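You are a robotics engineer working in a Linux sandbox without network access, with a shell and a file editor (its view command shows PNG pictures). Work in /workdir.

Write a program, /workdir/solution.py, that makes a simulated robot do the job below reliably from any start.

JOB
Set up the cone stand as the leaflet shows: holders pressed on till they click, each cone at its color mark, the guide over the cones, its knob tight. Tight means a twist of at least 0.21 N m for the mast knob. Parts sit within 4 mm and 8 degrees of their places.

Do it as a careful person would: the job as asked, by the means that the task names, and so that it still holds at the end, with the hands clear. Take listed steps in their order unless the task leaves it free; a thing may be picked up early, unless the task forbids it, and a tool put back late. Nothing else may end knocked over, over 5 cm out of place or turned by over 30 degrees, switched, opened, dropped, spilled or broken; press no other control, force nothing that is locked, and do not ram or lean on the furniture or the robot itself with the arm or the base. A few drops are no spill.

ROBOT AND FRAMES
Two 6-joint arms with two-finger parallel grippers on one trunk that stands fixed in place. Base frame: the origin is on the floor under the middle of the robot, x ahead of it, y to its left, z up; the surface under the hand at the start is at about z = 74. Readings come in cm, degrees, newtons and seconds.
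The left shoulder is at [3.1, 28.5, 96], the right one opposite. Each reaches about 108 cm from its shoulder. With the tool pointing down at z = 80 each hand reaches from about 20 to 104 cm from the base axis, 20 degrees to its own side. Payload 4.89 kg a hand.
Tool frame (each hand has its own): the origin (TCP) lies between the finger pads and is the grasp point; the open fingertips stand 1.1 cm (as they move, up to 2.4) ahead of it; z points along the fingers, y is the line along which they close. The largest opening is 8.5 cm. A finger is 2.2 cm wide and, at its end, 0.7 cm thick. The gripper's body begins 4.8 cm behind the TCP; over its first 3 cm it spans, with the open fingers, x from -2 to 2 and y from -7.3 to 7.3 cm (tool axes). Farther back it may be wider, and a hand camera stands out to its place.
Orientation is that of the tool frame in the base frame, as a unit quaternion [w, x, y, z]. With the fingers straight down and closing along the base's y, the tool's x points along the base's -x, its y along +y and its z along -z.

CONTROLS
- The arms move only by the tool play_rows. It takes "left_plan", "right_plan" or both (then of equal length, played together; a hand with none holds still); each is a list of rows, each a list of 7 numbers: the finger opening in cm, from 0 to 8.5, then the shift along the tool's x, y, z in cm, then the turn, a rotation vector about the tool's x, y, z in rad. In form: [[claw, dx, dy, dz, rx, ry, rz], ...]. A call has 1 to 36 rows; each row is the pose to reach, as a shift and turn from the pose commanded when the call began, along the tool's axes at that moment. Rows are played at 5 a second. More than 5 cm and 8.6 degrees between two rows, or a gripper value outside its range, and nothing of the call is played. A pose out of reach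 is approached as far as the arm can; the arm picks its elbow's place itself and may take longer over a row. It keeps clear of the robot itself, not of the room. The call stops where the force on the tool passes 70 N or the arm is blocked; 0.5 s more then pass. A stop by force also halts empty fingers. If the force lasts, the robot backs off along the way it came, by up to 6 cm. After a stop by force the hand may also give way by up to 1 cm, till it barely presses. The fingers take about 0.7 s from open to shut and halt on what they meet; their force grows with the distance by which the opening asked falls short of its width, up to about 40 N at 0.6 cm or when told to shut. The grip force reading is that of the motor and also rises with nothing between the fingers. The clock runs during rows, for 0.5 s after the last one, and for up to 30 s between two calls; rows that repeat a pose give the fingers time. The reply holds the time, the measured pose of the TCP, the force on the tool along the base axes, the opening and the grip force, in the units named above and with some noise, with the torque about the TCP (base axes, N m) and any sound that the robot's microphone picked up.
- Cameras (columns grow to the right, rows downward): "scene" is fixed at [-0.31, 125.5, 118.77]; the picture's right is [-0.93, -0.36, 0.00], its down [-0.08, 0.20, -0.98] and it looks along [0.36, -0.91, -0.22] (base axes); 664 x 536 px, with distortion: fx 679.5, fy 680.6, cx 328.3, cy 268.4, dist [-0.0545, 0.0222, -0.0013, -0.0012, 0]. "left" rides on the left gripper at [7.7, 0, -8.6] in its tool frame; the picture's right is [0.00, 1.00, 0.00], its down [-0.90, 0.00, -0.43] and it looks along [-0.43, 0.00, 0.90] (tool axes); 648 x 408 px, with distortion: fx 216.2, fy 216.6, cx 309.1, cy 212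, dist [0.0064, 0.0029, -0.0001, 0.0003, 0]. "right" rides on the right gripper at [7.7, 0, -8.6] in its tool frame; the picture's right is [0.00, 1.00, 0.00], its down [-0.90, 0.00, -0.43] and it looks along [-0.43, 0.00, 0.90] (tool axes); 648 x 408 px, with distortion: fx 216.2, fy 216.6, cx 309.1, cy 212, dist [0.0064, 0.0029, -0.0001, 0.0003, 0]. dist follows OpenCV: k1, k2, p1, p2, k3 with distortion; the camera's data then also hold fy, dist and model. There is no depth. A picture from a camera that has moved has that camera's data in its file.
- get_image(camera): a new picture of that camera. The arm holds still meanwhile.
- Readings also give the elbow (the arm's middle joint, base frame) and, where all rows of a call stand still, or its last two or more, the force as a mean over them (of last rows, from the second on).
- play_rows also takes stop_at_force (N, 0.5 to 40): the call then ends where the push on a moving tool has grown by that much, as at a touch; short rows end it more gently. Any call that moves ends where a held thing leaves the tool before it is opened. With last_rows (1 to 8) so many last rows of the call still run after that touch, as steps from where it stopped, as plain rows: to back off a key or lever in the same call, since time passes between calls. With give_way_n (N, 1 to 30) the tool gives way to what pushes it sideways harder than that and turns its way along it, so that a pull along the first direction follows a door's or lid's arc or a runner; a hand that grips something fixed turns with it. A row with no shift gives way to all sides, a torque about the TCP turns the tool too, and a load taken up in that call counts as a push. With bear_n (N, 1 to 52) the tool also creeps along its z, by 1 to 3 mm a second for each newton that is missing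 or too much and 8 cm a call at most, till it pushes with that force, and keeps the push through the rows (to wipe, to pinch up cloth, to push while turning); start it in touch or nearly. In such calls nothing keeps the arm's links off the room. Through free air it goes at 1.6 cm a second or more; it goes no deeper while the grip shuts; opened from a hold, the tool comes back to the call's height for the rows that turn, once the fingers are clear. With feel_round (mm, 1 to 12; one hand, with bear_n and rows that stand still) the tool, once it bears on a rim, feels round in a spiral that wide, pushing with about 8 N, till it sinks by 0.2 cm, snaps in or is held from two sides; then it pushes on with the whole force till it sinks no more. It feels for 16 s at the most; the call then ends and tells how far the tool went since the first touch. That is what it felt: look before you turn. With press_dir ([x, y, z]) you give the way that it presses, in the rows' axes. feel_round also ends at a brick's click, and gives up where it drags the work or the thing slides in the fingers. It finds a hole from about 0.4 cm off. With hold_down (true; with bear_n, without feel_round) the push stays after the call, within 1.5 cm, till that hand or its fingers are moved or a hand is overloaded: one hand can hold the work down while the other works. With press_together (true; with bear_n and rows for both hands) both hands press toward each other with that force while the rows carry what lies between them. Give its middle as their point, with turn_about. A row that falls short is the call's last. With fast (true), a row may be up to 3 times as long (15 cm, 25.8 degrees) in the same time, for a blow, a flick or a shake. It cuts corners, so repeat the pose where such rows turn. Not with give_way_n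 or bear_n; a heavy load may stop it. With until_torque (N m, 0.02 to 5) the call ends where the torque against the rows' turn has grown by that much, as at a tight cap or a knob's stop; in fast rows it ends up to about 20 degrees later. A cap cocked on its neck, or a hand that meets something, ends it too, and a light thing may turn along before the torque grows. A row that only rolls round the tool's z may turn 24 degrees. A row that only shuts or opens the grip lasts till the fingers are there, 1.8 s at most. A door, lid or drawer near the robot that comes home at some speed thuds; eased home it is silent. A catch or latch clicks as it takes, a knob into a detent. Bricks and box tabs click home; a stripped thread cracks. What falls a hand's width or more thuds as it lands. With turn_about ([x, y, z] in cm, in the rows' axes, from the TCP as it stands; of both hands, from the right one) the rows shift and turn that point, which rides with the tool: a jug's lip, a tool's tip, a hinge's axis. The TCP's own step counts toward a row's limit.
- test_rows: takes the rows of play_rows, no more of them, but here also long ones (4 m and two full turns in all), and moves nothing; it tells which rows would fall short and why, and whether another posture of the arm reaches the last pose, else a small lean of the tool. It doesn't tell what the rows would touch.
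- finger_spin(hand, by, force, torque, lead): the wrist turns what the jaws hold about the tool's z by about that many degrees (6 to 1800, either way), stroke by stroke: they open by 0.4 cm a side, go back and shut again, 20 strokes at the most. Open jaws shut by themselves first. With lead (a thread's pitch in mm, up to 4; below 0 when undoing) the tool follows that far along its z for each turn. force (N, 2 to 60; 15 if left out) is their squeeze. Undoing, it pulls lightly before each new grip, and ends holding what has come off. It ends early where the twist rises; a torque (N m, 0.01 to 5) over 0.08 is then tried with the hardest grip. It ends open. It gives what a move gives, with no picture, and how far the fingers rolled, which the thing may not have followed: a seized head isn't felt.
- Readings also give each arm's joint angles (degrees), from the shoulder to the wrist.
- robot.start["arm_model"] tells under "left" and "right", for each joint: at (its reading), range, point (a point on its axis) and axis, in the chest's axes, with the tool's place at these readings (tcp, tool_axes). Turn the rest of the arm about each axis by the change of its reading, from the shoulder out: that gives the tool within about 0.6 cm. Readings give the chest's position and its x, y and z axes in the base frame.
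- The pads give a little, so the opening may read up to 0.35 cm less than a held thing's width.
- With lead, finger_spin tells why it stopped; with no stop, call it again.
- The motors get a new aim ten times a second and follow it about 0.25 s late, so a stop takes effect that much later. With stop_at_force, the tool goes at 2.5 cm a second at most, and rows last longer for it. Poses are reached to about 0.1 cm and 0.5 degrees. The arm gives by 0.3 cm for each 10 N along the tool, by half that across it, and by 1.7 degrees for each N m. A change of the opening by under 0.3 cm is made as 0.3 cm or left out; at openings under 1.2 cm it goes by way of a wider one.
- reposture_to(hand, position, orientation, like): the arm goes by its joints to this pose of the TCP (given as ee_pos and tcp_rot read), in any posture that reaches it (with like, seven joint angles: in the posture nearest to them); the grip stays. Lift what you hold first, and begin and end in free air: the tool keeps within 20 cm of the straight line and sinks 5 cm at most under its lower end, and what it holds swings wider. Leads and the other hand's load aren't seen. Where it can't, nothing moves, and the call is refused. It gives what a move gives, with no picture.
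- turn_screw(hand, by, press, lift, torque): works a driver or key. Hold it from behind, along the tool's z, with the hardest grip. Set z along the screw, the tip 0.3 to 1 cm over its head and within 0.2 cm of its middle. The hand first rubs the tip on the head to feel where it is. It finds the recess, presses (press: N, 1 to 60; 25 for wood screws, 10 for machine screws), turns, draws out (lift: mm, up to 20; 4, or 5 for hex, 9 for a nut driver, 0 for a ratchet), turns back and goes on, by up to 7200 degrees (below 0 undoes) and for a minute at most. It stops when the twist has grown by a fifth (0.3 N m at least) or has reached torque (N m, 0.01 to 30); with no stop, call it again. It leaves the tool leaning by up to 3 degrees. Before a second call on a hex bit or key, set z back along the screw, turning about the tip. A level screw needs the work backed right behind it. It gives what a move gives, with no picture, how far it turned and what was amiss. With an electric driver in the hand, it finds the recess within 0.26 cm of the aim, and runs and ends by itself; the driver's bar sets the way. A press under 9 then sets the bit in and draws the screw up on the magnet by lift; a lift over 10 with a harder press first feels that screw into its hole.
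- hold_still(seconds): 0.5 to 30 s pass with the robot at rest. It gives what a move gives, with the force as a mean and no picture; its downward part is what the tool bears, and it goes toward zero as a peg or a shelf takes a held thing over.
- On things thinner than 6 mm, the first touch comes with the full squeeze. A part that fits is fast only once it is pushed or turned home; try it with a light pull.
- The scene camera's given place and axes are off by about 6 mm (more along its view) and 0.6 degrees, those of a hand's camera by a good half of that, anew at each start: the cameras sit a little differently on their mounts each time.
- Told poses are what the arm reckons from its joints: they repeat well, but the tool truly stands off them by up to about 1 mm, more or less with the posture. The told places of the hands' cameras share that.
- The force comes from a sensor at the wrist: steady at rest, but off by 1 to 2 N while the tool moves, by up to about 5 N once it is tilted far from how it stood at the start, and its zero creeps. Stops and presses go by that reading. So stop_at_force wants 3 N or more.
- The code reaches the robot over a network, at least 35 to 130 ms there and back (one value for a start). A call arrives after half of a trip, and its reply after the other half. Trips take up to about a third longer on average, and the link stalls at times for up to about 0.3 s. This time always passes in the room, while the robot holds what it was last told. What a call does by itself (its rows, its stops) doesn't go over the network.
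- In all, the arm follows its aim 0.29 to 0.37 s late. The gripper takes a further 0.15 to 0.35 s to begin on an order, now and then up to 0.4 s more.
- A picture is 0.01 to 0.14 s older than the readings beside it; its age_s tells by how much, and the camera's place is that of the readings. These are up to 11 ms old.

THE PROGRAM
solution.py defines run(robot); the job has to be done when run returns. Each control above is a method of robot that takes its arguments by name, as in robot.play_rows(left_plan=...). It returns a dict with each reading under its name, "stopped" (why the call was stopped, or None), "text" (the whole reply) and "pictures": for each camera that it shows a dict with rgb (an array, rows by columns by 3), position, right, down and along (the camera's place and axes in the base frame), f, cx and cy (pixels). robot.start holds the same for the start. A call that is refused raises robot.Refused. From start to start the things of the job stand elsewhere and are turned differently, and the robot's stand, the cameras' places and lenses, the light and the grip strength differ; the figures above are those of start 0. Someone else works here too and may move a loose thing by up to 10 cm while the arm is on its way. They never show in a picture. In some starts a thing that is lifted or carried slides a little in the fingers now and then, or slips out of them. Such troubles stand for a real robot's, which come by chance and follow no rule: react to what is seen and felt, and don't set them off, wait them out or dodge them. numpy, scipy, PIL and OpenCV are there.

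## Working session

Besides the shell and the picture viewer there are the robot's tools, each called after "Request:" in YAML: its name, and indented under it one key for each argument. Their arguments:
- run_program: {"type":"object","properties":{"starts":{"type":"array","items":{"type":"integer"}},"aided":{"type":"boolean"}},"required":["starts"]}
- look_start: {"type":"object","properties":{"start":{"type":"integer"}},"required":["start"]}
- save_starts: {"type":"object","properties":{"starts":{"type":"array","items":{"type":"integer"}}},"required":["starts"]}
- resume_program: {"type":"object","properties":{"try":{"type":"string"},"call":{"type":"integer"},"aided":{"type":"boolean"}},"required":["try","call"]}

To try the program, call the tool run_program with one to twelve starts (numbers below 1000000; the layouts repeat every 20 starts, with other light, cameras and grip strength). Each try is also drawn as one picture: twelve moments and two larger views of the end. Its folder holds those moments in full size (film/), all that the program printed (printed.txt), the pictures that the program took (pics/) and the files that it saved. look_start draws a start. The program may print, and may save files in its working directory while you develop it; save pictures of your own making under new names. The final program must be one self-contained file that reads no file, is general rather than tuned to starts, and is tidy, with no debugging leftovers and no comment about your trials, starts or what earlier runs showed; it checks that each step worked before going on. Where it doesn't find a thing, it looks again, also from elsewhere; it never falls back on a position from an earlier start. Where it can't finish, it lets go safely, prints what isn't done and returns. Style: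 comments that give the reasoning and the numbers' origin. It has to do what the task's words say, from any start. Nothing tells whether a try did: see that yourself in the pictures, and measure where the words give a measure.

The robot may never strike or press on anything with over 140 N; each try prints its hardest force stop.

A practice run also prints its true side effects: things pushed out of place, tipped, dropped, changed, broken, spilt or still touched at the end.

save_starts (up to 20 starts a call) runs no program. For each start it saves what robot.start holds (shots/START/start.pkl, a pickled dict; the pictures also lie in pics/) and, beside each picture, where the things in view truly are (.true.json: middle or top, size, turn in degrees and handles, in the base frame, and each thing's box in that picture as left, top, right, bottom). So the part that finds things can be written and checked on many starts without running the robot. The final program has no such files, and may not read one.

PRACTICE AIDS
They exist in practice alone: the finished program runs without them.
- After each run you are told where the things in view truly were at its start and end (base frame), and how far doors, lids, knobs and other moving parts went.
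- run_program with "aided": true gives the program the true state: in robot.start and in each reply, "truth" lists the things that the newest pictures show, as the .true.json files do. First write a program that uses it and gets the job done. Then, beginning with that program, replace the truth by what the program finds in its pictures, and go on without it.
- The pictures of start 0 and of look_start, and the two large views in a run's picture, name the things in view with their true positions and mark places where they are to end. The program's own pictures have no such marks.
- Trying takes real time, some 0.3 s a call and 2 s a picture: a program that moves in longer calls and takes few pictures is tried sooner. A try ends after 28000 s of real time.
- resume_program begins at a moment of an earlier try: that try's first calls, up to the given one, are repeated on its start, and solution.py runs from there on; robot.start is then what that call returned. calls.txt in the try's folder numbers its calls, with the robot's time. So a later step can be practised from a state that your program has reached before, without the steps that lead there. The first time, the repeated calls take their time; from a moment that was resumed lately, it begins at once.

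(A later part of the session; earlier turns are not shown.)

```bash
cd /workdir/dev; cat p3_vision.py; ls ../runs/049_start141 ../runs/049_start141/pics | head -60; sed -n 115,160p ../runs/049_start141/calls.txt | cut -c1-220
```

```text
# ---------------------------------------------------------------- measuring in pictures

DIRECTIONS = 16   # into which edges are sorted for the search
REACHES = (6, 4, 3, 2, 1.5, 1.5)   # px across an edge that the rounds of a fit look for it
ENOUGH = 25       # edge points that must show to tell whether a part is there


def camera_pose(picture):
    axes = np.stack([picture["right"], picture["down"], picture["along"]], 1)
    return Pose(picture["position"], Rotation.from_matrix(axes).as_matrix())


class View:
    """One picture, with the camera's place corrected by the calibrated error of its mount."""

    def __init__(self, picture, told, mount, hand):
        self.told, self.camera = told, told @ mount
        self.focal = np.array([picture["f"], picture.get("fy", picture["f"])])
        self.centre = np.array([picture["cx"], picture["cy"]])
        self.dist = picture.get("dist", np.zeros(5))
        self.rgb = np.asarray(picture["rgb"], np.float32)
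        self.hand = hand   # (shape, pose) of the gripper, which is always in the picture

    def project(self, points):
        q = self.camera.inv() @ points
        depth = np.maximum(q[..., 2], 0.1)
        x, y = np.clip(q[..., 0] / depth, -3, 3), np.clip(q[..., 1] / depth, -3, 3)
        k1, k2, p1, p2, k3 = self.dist
        r = x * x + y * y
        radial = 1 + r * (k1 + r * (k2 + r * k3))
        bent = [x * radial + 2 * p1 * x * y + p2 * (r + 2 * x * x), y * radial + p1 * (r + 2 * y * y) + 2 * p2 * x * y]
        return np.stack(bent, -1) * self.focal + self.centre

    def pixels(self, points):
        uv = np.clip(np.round(self.project(points)), 0, np.array(self.rgb.shape[1::-1]) - 1).astype(int)
        return uv[..., 1], uv[..., 0]

    def rays(self, uv):
        """The directions (base axes) in which the pixels look."""
        lens = np.array([(self.focal[0], 0, self.centre[0]), (0, self.focal[1], self.centre[1]), (0, 0, 1)])
        xy = cv2.undistortPoints(np.reshape(uv, (-1, 1, 2)).astype(float), lens, np.array(self.dist))[:, 0]
        return unit(np.c_[xy, np.ones(len(xy))]) @ self.camera.R.T

    def sight(self, screens=()):
        """For each pixel how far (up to 200) it sees before the hand or a screen is in the way; 0 at the border."""
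        rows, columns = self.rgb.shape[:2]
        uv = np.mgrid[1.5:columns:4, 1.5:rows:4].T
        rays = 200 * self.rays(uv)
        shares = [shape.entry(pose.inv() @ self.camera.p, rays @ pose.R) for shape, pose in (self.hand, *screens)]
        distances = np.kron(np.min(shares, 0).reshape(uv.shape[:2]), np.full((4, 4), 200))
        return np.pad(distances[4:rows - 4, 4:columns - 4], 4)

    @cached_property
    def beyond_hand(self):
        return self.sight() > 100

    def shows(self, points, screens=()):
        """Which points lie in the picture and aren't hidden by the hand or by the (shape, pose) screens."""
        uv = self.project(points)
        seen = (points - self.camera.p) @ self.camera.R[:, 2] > 2
        seen &= ((uv > 4) & (uv < np.array(self.rgb.shape[1::-1]) - 5)).all(1)
        for shape, pose in (self.hand, *screens):
            back = pose.inv()
            seen[seen] = ~shape.hides(back @ self.camera.p, back @ points[seen])
        return seen

    def sample(self, uv, image=None):
        uv = np.asarray(uv, np.float32)
        return cv2.remap(self.rgb if image is None else image, uv[..., 0], uv[..., 1], cv2.INTER_LINEAR,
                         borderMode=cv2.BORDER_REPLICATE)

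    def edges(self, shape, pose):
        """The edges (base frame) that the shape turns to the camera."""
        eye = pose.inv() @ self.camera.p
        edges = (shape.off_foot if pose.tilt > 40 else shape).edges_from(eye)
        return moved_edges(edges[~shape.hides(eye, edges[:, :3])], pose)

    def trace(self, edges):
        """The edges' places, directions and outward normals in the picture."""
        points, tangents, outward = edges[:, :3], edges[:, 3:6], edges[:, 6:9]
        uv, ahead, outside = self.project(np.array([points, points + 0.01 * tangents, points + 0.01 * outward]))
        along = unit(ahead - uv)
        normal = along[:, ::-1] * (1, -1)
        return uv, along, normal * np.where(((outside - uv) * normal).sum(1) < 0, -1, 1)[:, None]

    def match(self, shape, pose, reach, screens=()):
        """Looks across each visible edge of the shape, up to reach pixels, for its edge in the picture.

        Returns the edges, their normals in the picture, how far off the edge was found, and a weight
        from 0 (none found) to 1 (a clear one).
        """
        edges = self.edges(shape, pose)
        edges = edges[self.shows(edges[:, :3], screens)]
        uv, along, normal = self.trace(edges)
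        if not len(edges):
            return edges, normal, np.zeros(0), np.zeros(0)
        steps = np.arange(-np.ceil(reach) - 2, np.ceil(reach) + 2.1, 0.5)
        across = uv[:, None] + steps[:, None] * normal[:, None]
        profile = np.mean([self.sample(across + k * along[:, None]) for k in (-1, 0, 1)], 0)
        slope = 2 * gaussian_filter1d(profile, 1.2, axis=1, order=1, mode="nearest")
        polarity = edges[:, 9:10]
        strength = np.where(polarity == EITHER, np.sqrt((slope ** 2).mean(2)), -polarity * slope.mean(2))
        # Contrast counts against the brightness nearby, so that an edge in shadow is as good as one in the light.
        contrast = strength / (gaussian_filter1d(profile.mean(2), 3, axis=1, mode="nearest") + 30)
        clarity = np.clip((contrast - 0.012) / 0.05, 0, 1)
        peak = (strength >= np.roll(strength, 1, 1)) & (strength > np.roll(strength, -1, 1)) & (np.abs(steps) <= reach)
        merit = peak * clarity * np.sqrt(np.maximum(contrast, 0)) * np.exp(-(steps / reach) ** 2)
        row, best = np.arange(len(uv)), np.clip(merit.argmax(1), 1, len(steps) - 2)
        a, b, c = (strength[row, best + k] for k in (-1, 0, 1))
        offset = steps[best] + 0.5 * np.clip(0.5 * (a - c) / np.minimum(a - 2 * b + c, -1e-6), -1, 1)
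        return edges, normal, offset, clarity[row, best] * (merit[row, best] > 0)

    @cached_property
    def edge_maps(self):
        """How clear an edge lies within 2 px of each pixel (0 to 255), by [polarity matters, its direction]."""
        smooth = cv2.GaussianBlur(self.rgb, (0, 0), 0.8)
        du, dv = cv2.Sobel(smooth, -1, 1, 0, scale=1 / 8), cv2.Sobel(smooth, -1, 0, 1, scale=1 / 8)
        level = cv2.GaussianBlur(smooth.mean(2), (0, 0), 1.5) + 30
        steepest = np.sqrt((du ** 2 + dv ** 2).mean(2))
        maps = np.zeros((2, DIRECTIONS, *level.shape), np.uint8)
        for k in range(DIRECTIONS):
            a = 2 * np.pi * k / DIRECTIONS
            slope = du * float(np.cos(a)) + dv * float(np.sin(a))
            either = np.sqrt((slope ** 2).mean(2))
            for matters, strength in enumerate((either, -slope.mean(2))):
                clarity = np.clip((strength / level - 0.012) / 0.06, 0, 1) * (either > 0.92 * steepest)
                maps[matters, k] = 255 * cv2.GaussianBlur(cv2.dilate(clarity, np.ones((3, 3))), (0, 0), 0.8)
        return maps

    def votes(self, shape, pose, shifts, sight):
        """For each shift of the pose the sum of clarity along the shape's edges, and how many points that sums."""
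        edges = self.edges(shape, pose)
        edges = edges[np.linspace(0, len(edges) - 1, min(len(edges), 80)).astype(int)]
        normal = self.trace(edges)[2] * np.where(edges[:, 9:10] == DARK, -1, 1)
        direction = np.round(np.arctan2(normal[:, 1], normal[:, 0]) / (2 * np.pi) * DIRECTIONS).astype(int) % DIRECTIONS
        points = edges[:, :3] + shifts[:, None]
        v, u = self.pixels(points)
        seen = sight[v, u] > np.linalg.norm(points - self.camera.p, axis=2) - 0.3
        return (seen * self.edge_maps[(edges[:, 9] != EITHER).astype(int), direction, v, u]).sum(1) / 255, seen.sum(1)

    @cached_property
    def segments(self):
        """The rays (base axes) to both ends of each straight edge of 15 px or more, found in red and in blue."""
        detector, ends = cv2.createLineSegmentDetector(cv2.LSD_REFINE_STD, 0.8, 0.6, 1.0), [np.zeros((0, 2, 2))]
        for channel in (0, 2):
            found = detector.detect(np.uint8(255 * np.sqrt(self.rgb[..., channel] / 255)))[0]
            ends += [] if found is None else [found.reshape(-1, 2, 2)]
        ends = np.vstack(ends)
        u, v = ends.mean(1).astype(int).T
        ends = ends[(np.linalg.norm(ends[:, 1] - ends[:, 0], axis=1) > 15) & self.beyond_hand[v, u]]
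        return self.rays(ends).reshape(-1, 2, 3) if len(ends) else np.zeros((0, 2, 3))

    def clarity(self, points, directions):
        """How clear an edge is seen at the points along the directions (0 to 1); 0.3 where the hand hides it."""
        du, dv = np.moveaxis(self.project(points + 0.01 * directions) - self.project(points), -1, 0)
        normal = np.round(np.arctan2(du, -dv) / (2 * np.pi) * DIRECTIONS).astype(int) % DIRECTIONS
        v, u = self.pixels(points)
        return np.where(self.beyond_hand[v, u], self.edge_maps[0, normal, v, u] / 255, 0.3)

    def gradient(self, points, normal):
        """Pixels along the normal for each cm that the points move (base axes)."""
        uv = self.project(points)
        return np.stack([((self.project(points + 0.01 * a) - uv) * normal).sum(1) for a in (X, Y, Z)], 1) / 0.01


class Belief:
    """What is known of a pose before looking.

    sigma is in cm and degrees, along and about the given axes; the shifts are those of pivot, a point of the part.
    """

    def __init__(self, pose, sigma, axes=np.eye(3), pivot=(0, 0, 0)):
        self.pose = pose
        at_pivot = np.eye(6)
        at_pivot[:3, 3:] = np.cross(np.eye(3), pose.R @ pivot).T
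        scaled = at_pivot.T @ np.kron(np.eye(2), axes) / np.r_[sigma[:3], np.radians(sigma[3:])]
        self.information = scaled @ scaled.T

    def pull(self, pose):
        return self.information @ np.r_[self.pose.p - pose.p, rotvec(self.pose.R @ pose.R.T)]


EDGE_NOISE = 0.6   # px; more than one edge point's scatter, since neighbours share their errors


def edge_rows(view, shape, pose, reach, screens):
    """One weighted linear equation for each edge found: by the part's twist, by the camera's, and the misfit."""
    edges, normal, offset, weight = view.match(shape, pose, reach, screens)
    points = edges[:, :3]
    g = view.gradient(points, normal)
    w = np.sqrt(weight / (1 + (offset / (0.3 * reach)) ** 2) ** 2) / (EDGE_NOISE * max(1, reach / 2))
    by_part = np.hstack([g, np.cross(points - pose.p, g)])
    by_camera = -np.hstack([g @ view.told.R, np.cross(points - view.camera.p, g) @ view.told.R])
    return by_part * w[:, None], by_camera * w[:, None], offset * w


def fit(shape, belief, views, screens=(), reaches=REACHES, start=None):
    """Moves a shape till its edges lie on those in the pictures (Gauss-Newton, with a narrowing search)."""
    pose = start or belief.pose
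    for reach in reaches:
        H, b = belief.information.copy(), belief.pull(pose)
        for view in views:
            J, _, misfit = edge_rows(view, shape, pose, reach, screens)
            H, b = H + J.T @ J, b + J.T @ misfit
        pose = pose.nudged(np.linalg.solve(H, b))
    return pose


def support(shape, pose, views, screens=()):
    """For each visible edge point how well the pictures bear it out to within a pixel, from 0 to 1."""
    hits = []
    for view in views:
        scale = view.focal[0] / np.linalg.norm(view.camera.p - pose.p)
        slack = np.hypot(0.9, 0.06 * scale)   # the model itself may be 0.06 cm off
        _, _, offset, weight = view.match(shape, pose, 2 * slack, screens)
        hits.append(np.minimum(2 * weight, 1) * np.exp(-(offset / slack) ** 2))
    return np.concatenate(hits)


def agreement(shape, pose, views, screens=()):
    """The share of the visible edge points that the pictures bear out, lowered where there are few."""
    hits = support(shape, pose, views, screens)
    return hits.sum() / max(len(hits), ENOUGH)


def weakest_agreement(shape, pose, views, screens):
    """The agreement of those edges that face the way (seen from above) in which it is least."""
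    hits, facing = support(shape, pose, views, screens), []
    for view in views:
        edges, normal, _, _ = view.match(shape, pose, 1, screens)
        facing.append(unit(view.gradient(edges[:, :3], normal)))
    weights = (np.vstack(facing) @ np.transpose([turn(Z, a) @ X for a in range(0, 180, 15)])) ** 2
    return ((hits @ weights + 3 * hits.mean()) / (weights.sum(0) + 3)).min()   # a point or two tell nothing


def tally(shape, pose, shifts, views, sights):
    """For each shift of the pose the mean clarity along the shape's edges, lowered where little of it shows."""
    sums, counts = zip(*(view.votes(shape, pose, shifts, sight) for view, sight in zip(views, sights)))
    return sum(sums) / np.maximum(sum(counts), 30 * len(views))


def search(shape, ways, middle, half, views, screens=(), settle=None):
    """Yields, likeliest first, poses of a shape that rests in one of the ways (poses) within half (x, y) of middle.

    settle(way, places) may give the height that it takes at each place, or nan where it wouldn't stay.
    """
    top = middle + Z * max((way @ shape.hull)[:, 2].max() for way in ways)
    step = 3 * min(np.linalg.norm(view.camera.p - top) / view.focal[0] for view in views)   # edge_maps forgives 2 px
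    n = 16   # which edges face a camera is worked out once for a tile of n by n places
    nx, ny = np.ceil(2 * np.array(half) / (step * n)).astype(int)
    grid = np.moveaxis(np.mgrid[:nx * n, :ny * n, :1], 0, -1)
    cells = grid.reshape(nx, n, ny, n, 3).swapaxes(1, 2).reshape(-1, n * n, 3)
    tiles, found = middle + step * (cells - cells.mean((0, 1))), []
    sights = [view.sight(screens) for view in views]
    for way in ways:
        if settle:
            tiles[..., 2] = settle(way, tiles)
        for places in tiles:
            places = places[~np.isnan(places[:, 2])]
            if len(places):
                typical = np.median(places, 0)
                scores = tally(shape, way.shifted(typical), places - typical, views, sights)
                found += [(scores[k], way, places[k]) for k in np.argsort(-scores)[:12]]
    told = []
    for _, way, place in sorted(found, key=lambda item: -item[0])[:600]:
        pose = way.shifted(place)
        if all(flat(pose.p - other.p) > 1.2 or angle(pose.up, other.up) > 40 for other in told):
            told.append(pose)
            yield pose


def straight_edges(views, unexplained):
    """Yields both ends of straight edges in space, longest and clearest first, where unexplained(points) holds.

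    Each edge of one picture is cut with the plane of each edge of another; the rest of the pictures
    tell which pairs are real.
    """
    found = []
    for a, b in itertools.permutations(views, 2):
        planes = unit(np.cross(b.segments[:, 0], b.segments[:, 1]))
        depth = planes @ (b.camera.p - a.camera.p) / (a.segments @ planes.T + 1e-9)
        i, j = np.nonzero(((depth > 8) & (depth < 60)).all(1))
        ends = a.camera.p + depth[i, :, j][..., None] * a.segments[i]
        chord = b.segments[j, 1] - b.segments[j, 0]
        along = np.einsum("nek,nk->ne", unit(ends - b.camera.p) - b.segments[j, :1], chord)
        along /= np.sum(chord ** 2, 1)[:, None]
        overlap = np.ptp(np.clip(along, 0, 1), axis=1) / np.maximum(np.ptp(along, axis=1), 1e-6)
        crossing = np.linalg.norm(np.cross(unit(np.cross(a.segments[i, 0], a.segments[i, 1])), planes[j]), axis=1)
        length = np.linalg.norm(ends[:, 1] - ends[:, 0], axis=1)
        found.append(ends[(overlap > 0.5) & (crossing > 0.12) & (length > 3) & (length < 27)])
    ends = np.vstack(found)
    span = ends[:, 1:] - ends[:, :1]
    points = ends[:, :1] + np.linspace(0.05, 0.95, 10)[:, None] * span
    new = unexplained(points.reshape(-1, 3)).reshape(-1, 10).mean(1)
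    clarity = np.sort([view.clarity(points, span).mean(1) + 0.1 for view in views], 0)[-3:].prod(0) ** (2 / 3)
    merit = (new > 0.6) * new * clarity * np.sqrt(np.minimum(np.linalg.norm(span[:, 0], axis=1), 12))
    while merit.any():
        first, last = ends[merit.argmax()]
        yield first, last
        merit[(np.linalg.norm(np.cross(ends - first, unit(last - first)), axis=2) < 0.7).all(1)] = 0


def search_along(shape, spines, edges, views, screens):
    """Yields, likeliest first, poses that lay one of the shape's spines (its long edges) on an edge in space."""
    found, sights = [], [view.sight(screens) for view in views]
    for first, last in edges:
        poses, direction = [], unit(last - first)
        for (a, b), sense, roll in itertools.product(np.array(spines, float), (1, -1), range(0, 360, 30)):
            R = turn(direction, roll) @ swing(sense * (b - a), direction)
            slack = abs(np.linalg.norm(b - a) - np.linalg.norm(last - first)) / 2 + 1
            pose, shifts = Pose((first + last - R @ (a + b)) / 2, R), np.outer(np.arange(-slack, slack, 0.3), direction)
            scores = tally(shape, pose, shifts, views, sights)
            poses.append((scores.max(), pose.shifted(shifts[scores.argmax()])))
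        found += sorted(poses, key=lambda item: -item[0])[:3]
    return (pose for _, pose in sorted(found, key=lambda item: -item[0]))


def calibrate(views, things):
    """Finds the error of a hand camera's mount from parts that it saw under several rolls and tilts.

    things is a list of (shape, belief); the parts' poses are refined along with the mount.
    """
    # At first the parts may show further off than a fit reaches. So the last one is searched for in each
    # picture alone, where it seems shifted by the error of its own place less that of the camera's.
    (shape, belief), rows, shifts = things[-1], [0.3 * np.eye(5)], [np.zeros(5)]
    for view in views:
        ray = belief.pose.p - view.told.p
        rows.append(np.c_[np.eye(2), (np.outer(ray / ray[2], Z) - np.eye(3))[:2] @ view.told.R])
        seen = next(search(shape, [Pose(R=belief.pose.R)], belief.pose.p, (3, 3), [view]))
        shifts.append((seen.p - belief.pose.p)[:2])
    guess = np.linalg.lstsq(np.vstack(rows), np.concatenate(shifts), rcond=None)[0]
    mount, poses = Pose(guess[2:]), [belief.pose.shifted((*guess[:2], 0)) for _, belief in things]
    as_told = Belief(Pose(), (0.5, 0.5, 0.5, 0.5, 0.5, 0.5))   # the mount is off by some mm and tenths of a degree
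    for reach in (12, 10, 8, 8, 6, 4, 3, 2, 2, 1.5, 1.5):
        H, b = np.zeros((6 + 6 * len(things),) * 2), np.zeros(6 + 6 * len(things))
        H[:6, :6], b[:6] = as_told.information, as_told.pull(mount)
        for k, (shape, belief) in enumerate(things):
            own = np.arange(6 * k + 6, 6 * k + 12)
            H[np.ix_(own, own)], b[own] = belief.information, belief.pull(poses[k])
            both = np.r_[:6, own]
            for view in views:
                view.camera = view.told @ mount
                by_part, by_camera, misfit = edge_rows(view, shape, poses[k], reach, ())
                J = np.hstack([by_camera, by_part])
                H[np.ix_(both, both)] += J.T @ J
                b[both] += J.T @ misfit
        step = np.linalg.solve(H, b).reshape(-1, 6)
        mount = mount.nudged(step[0])
        poses = [pose.nudged(twist) for pose, twist in zip(poses, step[1:])]
    for view in views:
        view.camera = view.told @ mount
    return mount, poses


../runs/049_start141:
calls.txt
dev.txt
film
film.png
log.pkl
pics
printed.txt
snap_119.pkl
snap_228.pkl
snap_238.pkl
snap_278.pkl
snap_314.pkl
snap_342.pkl
snap_368.pkl
snap_382.pkl
snap_407.pkl
snap_432.pkl
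snap_458.pkl
snap_473.pkl
snap_502.pkl
snap_527.pkl
snap_541.pkl
snap_570.pkl
snap_596.pkl
snap_626.pkl
snap_65.pkl
snap_674.pkl
snap_710.pkl
snap_723.pkl
snap_754.pkl
snap_770.pkl
snap_801.pkl
snap_92.pkl
snap_924.pkl
solution.py

../runs/049_start141/pics:
000_left.json
000_left.png
000_right.json
000_right.png
000_scene.json
000_scene.png
003_left.json
003_left.png
004_right.json
004_right.png
010_left.json
010_left.png
014_left.json
014_left.png
018_left.json
018_left.png
022_left.json
022_left.png
026_left.json
026_left.png
029_left.json
029_left.png
115 207.7 s play_rows
116 208.6 s play_rows
117 210.2 s play_rows
118 211.8 s play_rows
119 211.9 s get_image
120 213.7 s play_rows
121 217.7 s play_rows
122 218.8 s play_rows
123 219.0 s get_image
124 220.6 s play_rows
125 222.2 s play_rows
126 224.0 s play_rows
127 224.1 s get_image
128 225.4 s play_rows
129 228.6 s play_rows
130 228.7 s get_image
131 230.6 s play_rows
132 230.7 s get_image
133 232.6 s play_rows
134 237.6 s play_rows
135 238.9 s play_rows
136 239.0 s get_image
137 240.4 s play_rows
138 242.1 s play_rows
139 243.3 s play_rows
140 244.5 s play_rows
141 246.2 s play_rows
142 247.3 s play_rows
143 248.5 s play_rows
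144 250.2 s play_rows
145 251.4 s play_rows
146 252.5 s play_rows
147 254.2 s play_rows
148 255.3 s play_rows
149 256.5 s play_rows
150 257.7 s play_rows
151 257.8 s get_image
152 259.2 s play_rows
153 260.9 s play_rows
154 262.1 s play_rows
155 263.4 s play_rows
156 265.0 s play_rows
157 266.2 s play_rows
158 267.4 s play_rows
159 269.0 s play_rows
160 270.1 s play_rows
```

```bash
cd /workdir; ls runs/049_start141/pics | grep png | sed -n 28,48p; cat runs/049_start141/printed.txt | tail -40; cat dev/x_log.py | head -120
```

```text
100_right.png
112_right.png
117_right.png
121_right.png
125_right.png
127_right.png
132_right.png
143_right.png
148_right.png
152_right.png
155_right.png
158_right.png
162_right.png
179_right.png
195_right.png
211_right.png
227_right.png
243_right.png
262_right.png
266_right.png
271_right.png
pecks 0 0 0 1 2 3 4 5 6 7 8 9 10 11 12 13 14 15 16 17 18 19 20 21 22 0 0 0 0 0 0 0 0 0 
holder: the right hand fell short. | cone: stopped in row 8 (left hand): the held thing left the tool. | mast: stopped in row 5 (right hand): the held thing left the tool. | rod: DROPPED at [ 67. -17. 100.]. | rod: stopped in row 10 (right hand): the held thing left the tool. | knob: it lies otherwise than it seemed from afar. | knob: DROPPED at [ 54. -11. 104.]. | The stand is set up. cpu 802
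# ---- DEV
import pickle, sys, time, traceback
np.set_printoptions(precision=3, suppress=True, linewidth=170)
LOG, JOB, LINES, TRUTH = [], [], [], [None]
_print = print
def print(*a, **k):
    t = ' '.join(str(x) for x in a); LINES.append(t); open('dev.txt', 'a').write(t + '\n')
def _pp(p): return None if p is None else (p.p, p.R)
_look = Hand.look
def _logged(self):
    v = _look(self)
    f = sys._getframe(1); tag = f.f_code.co_name + '<' + f.f_back.f_code.co_name
    LOG.append(dict(tag=tag, side=self.side, tool=_pp(self.pose), width=self.width, bias=self.bias, eye=_pp(self.eye), mount=_pp(self.mount),
                    parts=[(p.kind.name, p.pose.p, p.pose.R, p.carrier is self) for p in (JOB[0].scene.known() if JOB and JOB[0].scene else [])]))
    v.no = len(LOG) - 1; LOG[-1]['truth'] = TRUTH[0]
    return v
Hand.look = _logged
_init = Workplace.__init__
def _init2(self, robot):
    _init(self, robot); JOB.append(self)
Workplace.__init__ = _init2
class Counted:
    def __init__(s, r, n=0): s.r, s.n, s.start = r, n, r.start; s.Refused = r.Refused
    def __getattr__(s, k):
        f = getattr(s.r, k)
        def g(**kw):
            s.n += 1
            r = f(**kw)
            if 'truth' in r: TRUTH[:] = [r['truth']]
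            if 'heard' in r['text']: print('   HEARD', s.n, r['text'][r['text'].index('heard'):][:90].split('\n')[0])
            return r
        return g
def snapshot(job, tag):
    sc = job.scene
    own = lambda c: None if c is None else ('hand', job.hands.index(c)) if isinstance(c, Hand) else ('part', sc.parts.index(c))
    st = dict(hands=[{k: _pp(v) if isinstance(v, Pose) else v for k, v in h.__dict__.items() if k not in ('robot', 'picture')} for h in job.hands],
              board=_pp(sc.board), marks=job.marks, blocks={k.name: (None, None, _pp(p)) for k, (s, p) in sc.blocks.items()}, leaflet=sc.room[-1][0] is LEAFLET and _pp(sc.room[-1][1]),
              parts=[dict(kind=p.kind.name, carrier=own(p.carrier), local=_pp(p.local), colour=p.colour, lost=p.lost, trust=p.trust, seat=_pp(p.seat), home=_pp(p.home)) for p in sc.parts])
    n = job.hands[0].robot.n
    print('SNAP', tag, 'call', n, 'cpu', round(time.process_time()))
    pickle.dump(st, open(f'snap_{n}.pkl', 'wb'))
def restore(robot, path):
    st = pickle.load(open(path, 'rb')); job = Job.__new__(Job); job.hands = []; JOB.append(job)
    for d in st['hands']:
        h = Hand.__new__(Hand); h.robot = robot; h.clicked = False; h.gripped = d['width']; h.__dict__.update(d); h.picture = pickle.load(open('/workdir/shots/0/start.pkl', 'rb'))['pictures'][h.side]
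        for k in ('mount', 'eye', 'pose'): setattr(h, k, Pose(*d[k]))
        job.hands.append(h)
    sc = job.scene = Scene(Pose(*st['board'])); job.marks = st['marks']; job.failed = []; sc.parts = []
    kinds = {k.name: k for k in KIT}
    for d in st['parts']:
        p = Part(kinds[d['kind']]); p.local = Pose(*d['local']); p.colour = d['colour']; p.lost = d.get('lost', False); p.trust = d.get('trust', 0.15)
        for k in ('seat', 'home'): setattr(p, k, d.get(k) and Pose(*d[k]))
        sc.parts.append(p)
    for d, p in zip(st['parts'], sc.parts):
        if d['carrier']: p.carrier = (job.hands if d['carrier'][0] == 'hand' else sc.parts)[d['carrier'][1]]
    for k, (_, _, p) in st['blocks'].items(): sc.blocks[kinds[k]] = (kinds[k].blocks, Pose(*p))
    if st.get('leaflet'): sc.room[-1] = (LEAFLET, Pose(*st['leaflet']))
    return job
for _cls, _name in ((Job, 'mount'), (Workplace, 'free_hands')):
    def _wrap(f, name):
        def g(self, *a, **k):
            if self.scene: snapshot(self, name + ' ' + ' '.join(x.kind.name for x in a[:1]))
            return f(self, *a, **k)
        return g
    setattr(_cls, _name, _wrap(getattr(_cls, _name), _name))
def SUMMARY():
    key = [l[:400 if "CRASH" in l else 90].replace('Trouble with the ', '') for l in LINES if not l.startswith(('  ', 'SNAP', 'MOUNT'))]
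    key = [k + (f' x{n}' if n > 1 else '') for k, n in ((k, len(list(g))) for k, g in itertools.groupby(key))]
    return 'pecks ' + ''.join(l.split()[1] + ' ' for l in LINES if l.startswith('   peck')) + '\n' + ' | '.join(key[-18:]) + f' cpu {time.process_time():.0f}'
def devrun(f):
    try: f()
    except Exception: print('CRASH ' + ' | '.join(l.strip() for l in traceback.format_exc().split('\n')[-8:] if '^' not in l)); open('crash.txt', 'w').write(traceback.format_exc())
    finally:
        _print(SUMMARY()); pickle.dump(LOG, open('log.pkl', 'wb'))
_run = run
def run(robot): devrun(lambda: _run(Counted(robot)))
def rest_of(job):
    job.assemble(); print('missing', [p.kind.name for p in job.missing()]); job.retire(); print('DONE')
_ts = Scene.take_stock
def _take_stock(self, kinds, regions, *a, **k):
    t = time.process_time(); lost = [p.kind.name for p in self.parts if p.lost and p.kind in kinds]
    r = _ts(self, kinds, regions, *a, **k)
    if lost: print('   take_stock', lost[:3], r, round(time.process_time() - t), 's')
    for p in self.parts:
        if p.lost and p.kind in kinds and len(kinds) > 2: print('   unfound', p.kind.name, [(th['centre'], th['tilt']) for th in _true(p)])
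    if time.process_time() > 2200: raise Impasse('DEV cpu limit')
    return r
Scene.take_stock = _take_stock

_NM = dict(base='cone stand base', guide='thread guide', cone='thread cone', mast='lower mast', rod='mast rod', holder='cone holder', knob='mast knob')
def _true(part):
    seen = {}
    for e in LOG[-4:]:
        t = e.get('truth') or []
        for th in (t['things'] if isinstance(t, dict) else t):
            if th['name'] == _NM[part.kind.name]: seen[tuple(np.round(th['centre']))] = th
    return sorted(seen.values(), key=lambda th: np.linalg.norm(th['centre'] - part.middle))
_place0 = Scene.place
def _place(self, part, pose, views):
    _place0(self, part, pose, views)
    for th in _true(part)[:1]: print('   truth', part.kind.name, 'off', np.round(part.middle - th['centre'], 1), 'tilt', th['tilt'], 'at', th['centre'])
Scene.place = _place
```

```bash
cd /workdir; python3 -c "
from PIL import Image
n=['127','155','158','162','179','262']
W=Image.new('RGB',(648*2,408*3))
for i,k in enumerate(n): W.paste(Image.open(f'runs/049_start141/pics/{k}_right.png').convert('RGB'),(648*(i%2),408*(i//2)))
W.save('/tmp/m.png')"; sed -n 200,330p runs/049_start141/dev.txt | cut -c1-200 | grep -n -i -E "trouble|DROP|MOUNT|stock" | head -50; head -c 1500 runs/049_start141/solution.py | head -5; grep -n "DROPPED" -B12 -A12 runs/049_start141/solution.py | sed -n 1,80p
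```

```text
9:   stock cone 3 0.68 [47.217 20.241 74.942] 0 0 [0.68 0.51 0.48 0.49 0.37 0.57 0.55 0.55 0.44 0.48 0.51 0.63 0.48] 84
11:   take_stock ['cone'] True 278 s
13:SNAP mount cone call 407 cpu 658
14:MOUNT cone [47.217 20.241 74.942]
27:SNAP mount cone call 432 cpu 660
28:MOUNT cone [60.198 36.875 74.929]
40:SNAP mount mast call 458 cpu 662
41:MOUNT mast [ 66.703 -20.061  74.923]
51:Trouble with the mast: stopped in row 5 (right hand): the held thing left the tool.
63:   stock mast 0 0.77 [ 66.647 -20.059  74.921] -2 0 [0.77 0.34 0.38] 106
69:   take_stock ['mast'] True 8 s
70:SNAP mount mast call 502 cpu 675
71:MOUNT mast [ 66.647 -20.059  74.921]
88:SNAP mount rod call 527 cpu 677
89:MOUNT rod [ 66.715 -28.077  74.934]
95:Trouble with the rod: DROPPED at [ 67. -17. 100.].
108:   stock rod 3 0.61 [ 80.146 -24.468  74.715] -43 86 [0.4  0.38 0.35 0.35 0.4  0.58 0.61 0.56 0.54 0.5  0.4  0.43 0.6  0.6  0.5  0.6  0.49 0.43 0.46 0.53 0.52 0.47 0.47 0.4 ] 122
110:   take_stock ['rod'] True 26 s
111:SNAP mount rod call 570 cpu 707
112:MOUNT rod [ 80.146 -24.468  74.715]
119:Trouble with the rod: stopped in row 10 (right hand): the held thing left the tool.
"""Sets up the cone stand in the leaflet's order: holders, cones, mast, rod, guide, knob.

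The parts are found by fitting models of their edges to pictures of the hand cameras, whose mounts
are first calibrated on the base and the guide. Each part is looked at again before it is gripped,
measured in the fingers, brought in by feel and looked at in its place. After any trouble (a part was
2226-        hand.drop_in = int(rng.integers(2, {'holder': 16, 'cone': 18, 'mast': 14, 'rod': 22, 'guide': 24, 'knob': 30}[name])); hand.drop_name = name
2227-Workplace.pick = _pick
2228-_move0 = Hand.move
2229-def _move(self, goal, step=3.5):
2230-    n = getattr(self, 'drop_in', None)
2231-    if n is not None and self.opening == 0:
2232-        tools = line(self.pose, goal, step) + [goal]
2233-        if n < len(tools):
2234-            steps = [self.pose.inv() @ t for t in (tools + [goal] * 3)[:n + 3]]
2235-            rows = [[float(v) for v in (0 if k < n else self.width + 0.9, *s.p, *rotvec(s.R))] for k, s in enumerate(steps)]
2236-            self.read(self.robot.play_rows(**{self.side + "_plan": rows})); self.jaws(0)
2237-            self.drop_in = None; DROPS[self.drop_name] -= 1
2238:            raise Trouble(f'DROPPED at {np.round(self.pose.p)}')
2239-        self.drop_in -= len(tools)
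2240-    _move0(self, goal, step)
2241-Hand.move = _move
2242-_feel0 = Hand.feel
2243-def _feel(self, *a):
2244-    self.drop_in = None; _feel0(self, *a)
2245-Hand.feel = _feel
```

View /tmp/m.png

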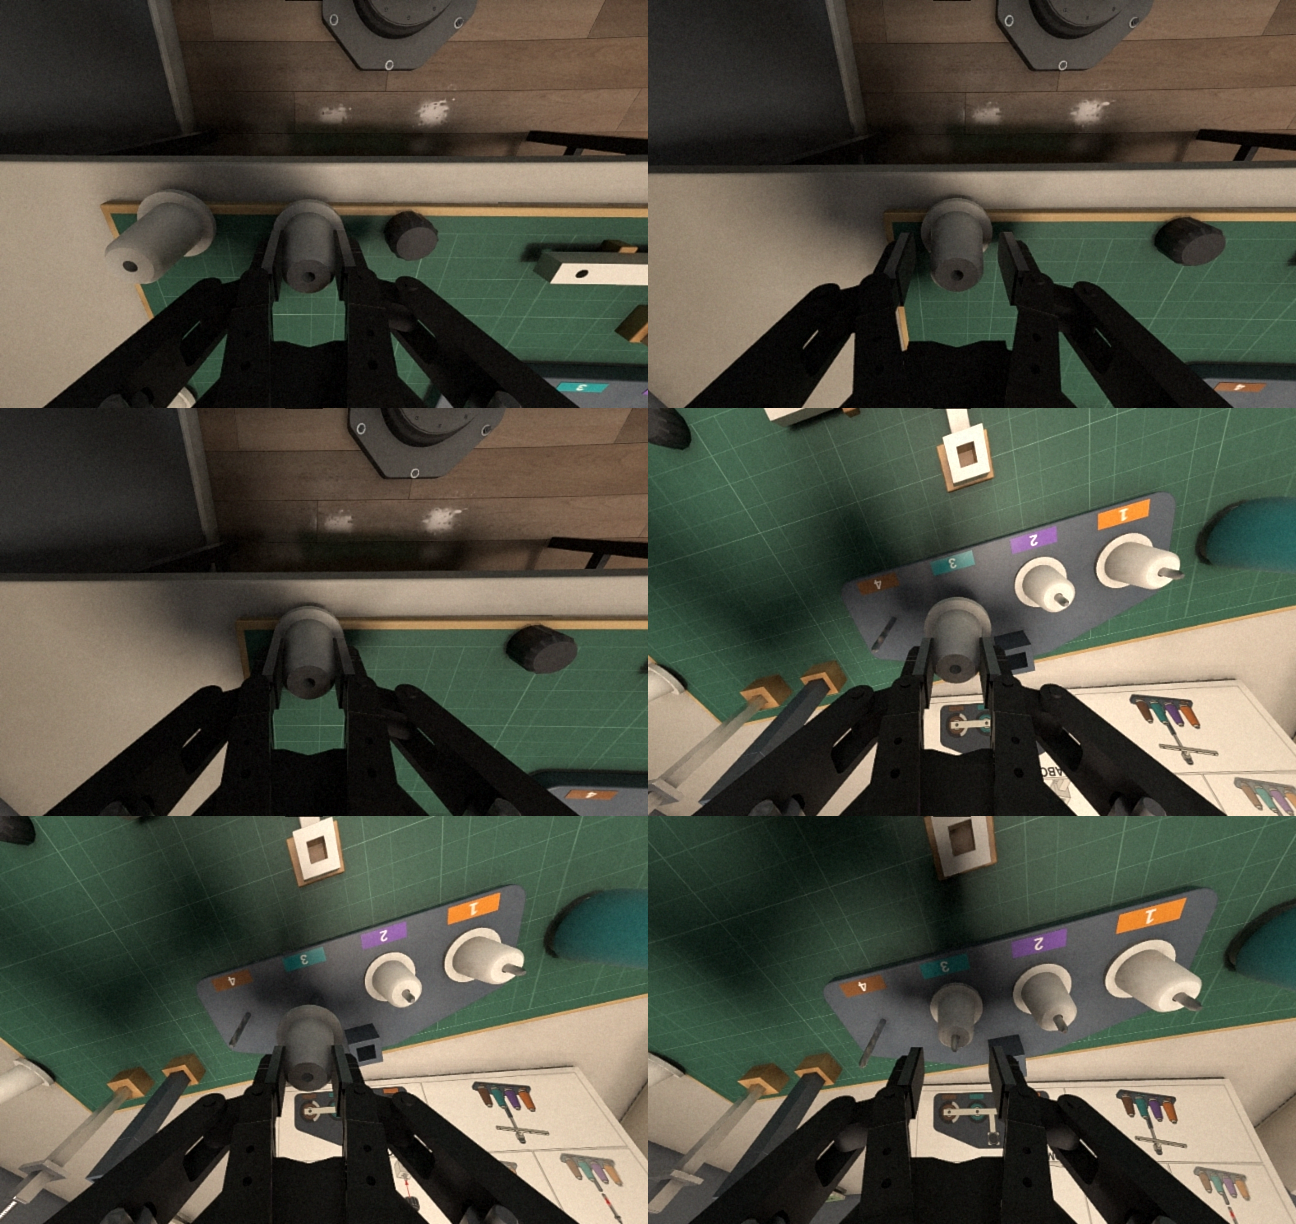

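```bash
cd /workdir/dev; cat dv.py; cat /tmp/w.py; cat sub.py; cat final.sh build.sh; cat k6.py; cat p4_hand.py
```

```text
# dev helpers
import pickle,sys,os,glob,json,time
HERE=os.path.dirname(os.path.abspath(__file__))
for f in ('p1_geom.py','p2_models.py','p3_vision.py','p4_hand.py','p5_scene.py','p6_job.py'): exec(open(os.path.join(HERE,f)).read())
np.set_printoptions(precision=3,suppress=True,linewidth=170)
View.no=-1
KINDS={k.name:k for k in KIT}
def overlay(view,items,sc=3,crop=None,screens=(),g=0.7,label=''):
    im=cv2.resize(view.rgb[:,:,::-1],None,fx=sc,fy=sc,interpolation=cv2.INTER_CUBIC); im=(255*(np.clip(im,0,255)/255)**g).astype(np.uint8)
    allp=[]
    for shape,pose in items:
        e,n,o,w=view.match(shape,pose,2,[s for s in screens if s[1] is not pose])
        if not len(e): continue
        uv=(view.project(e[:,:3])+0.5)*sc-0.5; allp.append(uv)
        for p,oo,ww in zip(uv,o,w):
            c=(0,255,0) if ww>0.3 and abs(oo)<0.8 else (0,200,255) if ww>0.3 else (0,0,255)
            cv2.circle(im,(int(p[0]*16),int(p[1]*16)),14,c,-1,cv2.LINE_AA,4)
    if crop:
        c=np.vstack(allp) if allp else np.array([[300*sc,200*sc]]); c=(c.max(0)+c.min(0))/2
        im=cv2.getRectSubPix(im,crop,(float(int(c[0])),float(int(c[1]))))
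    cv2.putText(im,label,(3,14),0,0.5,(0,255,255),1)
    return im
def sheet(ims,cols,out='/tmp/a.png'):
    h=max(i.shape[0] for i in ims); w=max(i.shape[1] for i in ims)
    ims=[cv2.copyMakeBorder(i,0,h-i.shape[0],0,w-i.shape[1],0) for i in ims]
    while len(ims)%cols: ims.append(ims[0]*0)
    cv2.imwrite(out,np.vstack([np.hstack(ims[i:i+cols]) for i in range(0,len(ims),cols)]))
def load(name,final=True):
    d=os.path.join(HERE,'../runs',name); log=pickle.load(open(d+'/log.pkl','rb'))
    files=[f for f in sorted(glob.glob(d+'/pics/*.json'),key=lambda f:int(os.path.basename(f).split('_')[0])) if not os.path.basename(f).startswith('000') and 'true' not in f and 'scene' not in f]
    metas=[(f,np.array(json.load(open(f))['position'])) for f in files]; files=[]; k=0
    for e in log:
        want=(Pose(*e['tool'])@Pose(*e['eye'])).p+e['bias']
        while np.linalg.norm(metas[k][1]-want)>0.25: k+=1
        files.append(metas[k][0]); k+=1
    last={e['side']:e for e in log}; out=[]
    for i,(f,e) in enumerate(zip(files,log)):
        pic=json.load(open(f)); pic['rgb']=cv2.imread(f[:-5]+'.png')[:,:,::-1]
        c=last[e['side']] if final else e
        tool=Pose(*e['tool']).shifted(e['bias']-c['bias']); told=tool@Pose(*e['eye']) if 'eye' in e else camera_pose(pic).shifted(-c['bias'])
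        v=View(pic,told,Pose(*c['mount']),(gripper_shape(e['width']),tool)); v.tag=e['tag']; v.side=e['side']; v.tool=tool; v.width=e['width']; v.no=i; v.age=pic.get('age_s')
        v.parts=[(n,Pose(p,R),h) for n,p,R,h in e['parts']]; out.append(v)
    return out
def cut(v,point,half=40,sc=3,g=0.7,label=''):
    u=v.project(np.array(point,float)); im=cv2.getRectSubPix(v.rgb[:,:,::-1].copy(),(2*half,2*half),(float(u[0]),float(u[1])))
    im=cv2.resize(im,None,fx=sc,fy=sc,interpolation=cv2.INTER_CUBIC); im=(255*(np.clip(im,0,255)/255)**g).astype(np.uint8)
    cv2.putText(im,label or f'{v.no}',(3,14),0,0.5,(0,255,255),1); return im
def whole(v,sc=1,g=0.7):
    im=cv2.resize(v.rgb[:,:,::-1],None,fx=sc,fy=sc,interpolation=cv2.INTER_AREA); im=(255*(np.clip(im,0,255)/255)**g).astype(np.uint8)
    cv2.putText(im,f'{v.no} {v.tag}',(3,14),0,0.5,(0,255,255),1); return im
def scene_of(path):
    st=pickle.load(open(os.path.join(HERE,'../runs',path),'rb'))
    sc=Scene(Pose(*st['board'])); sc.parts=[]
    for d in st['parts']:
        p=Part(KINDS[d['kind']]); p.local=Pose(*d['local']); p.colour=d['colour']; p.lost=d.get('lost',False)
        for k in ('seat','home'): setattr(p,k,d.get(k) and Pose(*d[k]))
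        sc.parts.append(p)
    for d,p in zip(st['parts'],sc.parts):
        if d['carrier'] and d['carrier'][0]=='part': p.carrier=sc.parts[d['carrier'][1]]
        elif d['carrier']: p.local=Pose(*st['hands'][d['carrier'][1]]['pose'])@p.local; p.lost=True
    for k,(_,_,p) in st['blocks'].items(): sc.blocks[KINDS[k]]=(KINDS[k].blocks,Pose(*p))
    if st.get('leaflet'): sc.room[-1]=(LEAFLET,Pose(*st['leaflet']))
    return sc
import os; os.chdir('/workdir/dev'); __file__='/workdir/dev/dv.py'
exec(open('dv.py').read())
class FakeRobot:
    def __init__(s,d): s.start=d
def job_of(run,snap):
    st=pickle.load(open(f'../runs/{run}/snap_{snap}.pkl','rb'))
    d=pickle.load(open(f'../shots/{int(run.split("start")[1])%20}/start.pkl','rb')); job=Job(FakeRobot(d)); sc=job.scene=scene_of(f'{run}/snap_{snap}.pkl')
    for h,d in zip(job.hands,st['hands']): h.pose=Pose(*d['pose']); h.width=d['width']; h.opening=d['opening']; h.gripped=d['gripped']
    for p,d in zip(sc.parts,st['parts']):
        if d['carrier'] and d['carrier'][0]=='hand': p.put(p.pose,job.hands[d['carrier'][1]])
    return job
def sub(f,*pairs):
    s=open(f).read()
    for a,b in zip(pairs[::2],pairs[1::2]):
        assert s.count(a)==1,(f,a,s.count(a)); s=s.replace(a,b)
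    open(f,'w').write(s)
def span(f,a,b,new):
    s=open(f).read(); assert s.count(a)==1,(f,a,s.count(a)); i=s.index(a); j=len(s) if b is None else s.index(b,i+1)
    open(f,'w').write(s[:i]+new+s[j:])
#!/bin/sh
cd /workdir/dev
python3 - <<'PY'
import re
parts = [''.join(l for l in open(f) if '# DEV' not in l).strip('\n') for f in
         ('p1_geom.py', 'p2_models.py', 'p3_vision.py', 'p4_hand.py', 'p5_scene.py', 'p6_job.py')]
open('../solution.py', 'w').write('\n\n\n'.join(parts) + '\n')
PY
python3 -m py_compile ../solution.py; rm -rf ../__pycache__
#!/bin/sh
cd /workdir/dev; cat p1_geom.py p2_models.py p3_vision.py p4_hand.py p5_scene.py p6_job.py "$@" > ../solution.py; python3 -m pyflakes ../solution.py 2>/dev/null | head; python3 -m py_compile ../solution.py

def run(robot):
    def f():
        name, call = {5: ('043_start71', 528), 9: ('043_start73', 650)}[5 if robot.start['time_s'] < 1e9 and WHICH == 71 else 9]
        job = restore(Counted(robot, call), f'/workdir/runs/{name}/snap_{call}.pkl')
        sc = job.scene
        if WHICH == 71: job.recover(sc.one(GUIDE), sc.one(ROD), np.array((0, 0, COLLAR_TOP), float))
        rest_of(job)
    devrun(f)
WHICH = 71
# ---------------------------------------------------------------- the hands

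DOWN = np.diag([-1.0, 1.0, -1.0])   # fingers straight down, the camera on the robot's side


class Trouble(Exception):
    """A step didn't work out; the text says what was seen or felt."""


class Impasse(Exception):
    """Trouble that another try wouldn't mend."""


def tool_axes(yaw=0.0, lean=0.0):
    """Fingers down, their tips leaning away from the camera by lean, all turned about the vertical by yaw."""
    return turn(Z, yaw) @ turn(Y, -lean) @ DOWN


def heading(tool):
    return Pose(R=tool.R @ DOWN).yaw


def roll_and_rest(a, b):
    """The turn from tool pose a to b: its part about the vertical, and the rest."""
    roll = heading(b) - heading(a)   # by way of heading 0, not through the wrist's stop
    return roll, rotvec(a.R.T @ turn(Z, -roll) @ b.R)


def between(a, b, t):
    roll, rest = roll_and_rest(a, b)
    return Pose(a.p + t * (b.p - a.p), turn(Z, t * roll) @ a.R @ Rotation.from_rotvec(t * rest).as_matrix())


def line(a, b, step):
    """Tool poses from a (left out) to b, within the 8.6 degrees that a row may turn."""
    roll, rest = roll_and_rest(a, b)
    n = int(np.ceil(max(np.linalg.norm(b.p - a.p) / step, (abs(roll) + np.degrees(np.linalg.norm(rest))) / 8, 1)))
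    return [between(a, b, k / n) for k in range(1, n + 1)]


def hand_balls(opening):
    """Balls (x, y, z, radius in the tool frame) that enclose the fingers, the body, the camera and the wrist."""
    tip, w = fingertip(opening), opening / 2
    balls = [(0, 0, -8, 4.2), (0, 0, -12, 4.5), (0, 0, -17, 5.0), (0, 0, -24.2, 6.5),
             (8.2, 0, -9.7, 3.2), (4.5, 0, -12, 2.5), (-4.5, 0, -12, 2.0)]
    for s in (1, -1):
        balls += [(x, s * (w + y), tip, 0.05) for x in (-1.1, 0, 1.1) for y in (0, 0.7)]
        balls += [(x, s * (w + 0.4), tip - z, 0.7) for x in (-0.6, 0.6) for z in (0.9, 1.8)]
        balls += [(0, s * (w + 0.7), tip - 3, 1.4), (0, s * (w + 1.3), tip - 5, 2.0), (0, s * (w + 1.0), -6, 2.3)]
    return np.array(balls, float)


FOREARM_RADII = (6, 7.5, 6, 6, 6)   # of the balls about Hand.forearm


class Hand:
    """One arm with its gripper and camera. Poses are in a frame that both hands agree on."""

    def __init__(self, robot, side):
        self.robot, self.side = robot, side
        self.outward = 1 if side == "left" else -1
        self.shoulder = np.add(robot.start["chest position"], robot.start["arm_model"][side]["point"][0])
        self.mount = Pose()          # the error of the camera's mount
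        self.bias = np.zeros(3)      # what this arm reads more than the common frame
        self.opening = 8.5           # as asked; width is as measured
        self.gripped = 0.0           # the width at the last grip
        self.clicked = False         # whether a click was heard since this was last cleared
        self.read(robot.start)
        self.picture = robot.start["pictures"][side]              # the latest
        self.eye = self.pose.inv() @ camera_pose(self.picture)    # the camera in the tool frame

    def read(self, reply):
        w, x, y, z = reply[self.side + "_tcp_rot"]
        self.pose = Pose(reply[self.side + "_ee_pos"] - self.bias, Rotation.from_quat([x, y, z, w]).as_matrix())
        self.width = reply[self.side + "_width"]
        self.force, self.torque = np.array(reply[self.side + "_force"]), np.array(reply[self.side + "_ft_torque"])
        self.stopped = reply["stopped"]
        self.clicked |= "snap" in reply["text"] or "click" in reply["text"]

    def wrist(self, tool):
        """The middle of the joint that ends the forearm, and the share of the arm's length that it takes.

        From arm_model: the last two axes meet 24.2 behind the TCP, 13.4 inward of the arm's plane and
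        10 from that joint; upper arm and forearm are 81.7 together.
        """
        w = tool.p - 24.2 * tool.up - self.shoulder
        bearing = np.arctan2(w[1], w[0]) + self.outward * np.arcsin(min(13.4 / flat(w), 1))
        across = np.array([-np.sin(bearing), np.cos(bearing), 0])
        link = unit(np.cross(across, tool.up))
        joint = w + 10 * link - (w @ across) * across
        rolled_too_far = max(angle(link, tool.R[:, 0]), abs(heading(tool) - np.degrees(bearing))) > 160   # stops: 175
        return self.shoulder + joint, np.inf if rolled_too_far else np.linalg.norm(joint) / 81.7

    def forearm(self, tool):
        """Points from the wrist up the forearm (39.2 long), with the elbow raised on the upper arm (42.5)."""
        joint = self.wrist(tool)[0]
        span = joint - self.shoulder
        length = min(np.linalg.norm(span), 81.6)
        bend = np.degrees(np.arccos((length ** 2 + 39.2 ** 2 - 42.5 ** 2) / (2 * length * 39.2)))
        along = turn(np.cross(Z, span), bend) @ unit(span)
        return [(tool.p - 24.2 * tool.up + joint) / 2, *(joint - np.outer((0, 9, 17, 25), along))]

    def reaches(self, *tools, stretch=0.975):
        """By default the elbow must stay bent by 25 degrees; straighter, the arm no longer moves finely."""
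        return all(self.wrist(tool)[1] < stretch for tool in tools)

    def play(self, tools, **options):
        """Goes through the tool poses, till the end or a stop."""
        per_call = 36 if abs(heading(tools[-1]) - heading(self.pose)) < 150 else 18   # rotation vectors end at 180
        for first in range(0, len(tools), per_call):
            steps = [self.pose.inv() @ tool for tool in tools[first:first + per_call]]
            rows = [[float(v) for v in (self.opening, *step.p, *rotvec(step.R))] for step in steps]
            try:
                self.read(self.robot.play_rows(**{self.side + "_plan": rows}, **options))
            except self.robot.Refused as refusal:
                raise Trouble(f"a move was refused ({refusal})") from refusal
            if self.stopped:
                return

    def move(self, goal, step=3.5):
        """A straight move through what should be free air; a row may be 5 cm long at the most."""
        self.play(line(self.pose, goal, step) + [goal])
        if self.stopped or np.linalg.norm(self.pose.p - goal.p) > 1:
            raise Trouble(self.stopped.split(";")[0] if self.stopped else f"the {self.side} hand fell short")

    def feel(self, shift, force):
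        """Moves by shift or till the push has grown by force; in short rows, so that the touch is gentle."""
        self.play(line(self.pose, self.pose.shifted(shift), 0.4), stop_at_force=force)

    def press(self, force, tools):
        """Bears down with that force while it goes through the tool poses."""
        self.play(tools, bear_n=force, press_dir=[float(v) for v in -Z @ self.pose.R])

    def relax(self, free):
        """Gives way till the force is that of free air, so that the hand doesn't spring when it lets go."""
        for _ in range(5):
            load = self.force - free
            if np.linalg.norm(load) < 2.5:   # the sensor is off by up to 2 N
                return
            along = load @ self.pose.up * self.pose.up   # the arm gives 0.03 cm/N along the tool, half of that across
            self.play(line(self.pose, self.pose.shifted(0.02 * (load + along)), 1))

    def jaws(self, opening):
        self.opening = opening
        self.play([self.pose] * 2)

    def holds(self):
        """Whether the fingers still rest on something; a tapered part that slides changes their width a little."""
        return self.opening == 0 and abs(self.width - self.gripped) < 0.7

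    def wait(self, seconds):
        self.read(self.robot.hold_still(seconds=seconds))

    def view_from(self, tool):
        return View(self.picture, tool @ self.eye, self.mount, (gripper_shape(self.width), tool))

    def look(self):
        """The camera's axes are told more finely than the tool's, the tool's place more truly than the camera's."""
        self.picture = self.robot.get_image(camera=self.side)["pictures"][self.side]
        self.pose = Pose(self.pose.p, camera_pose(self.picture).R @ self.eye.R.T)
        return self.view_from(self.pose)
```

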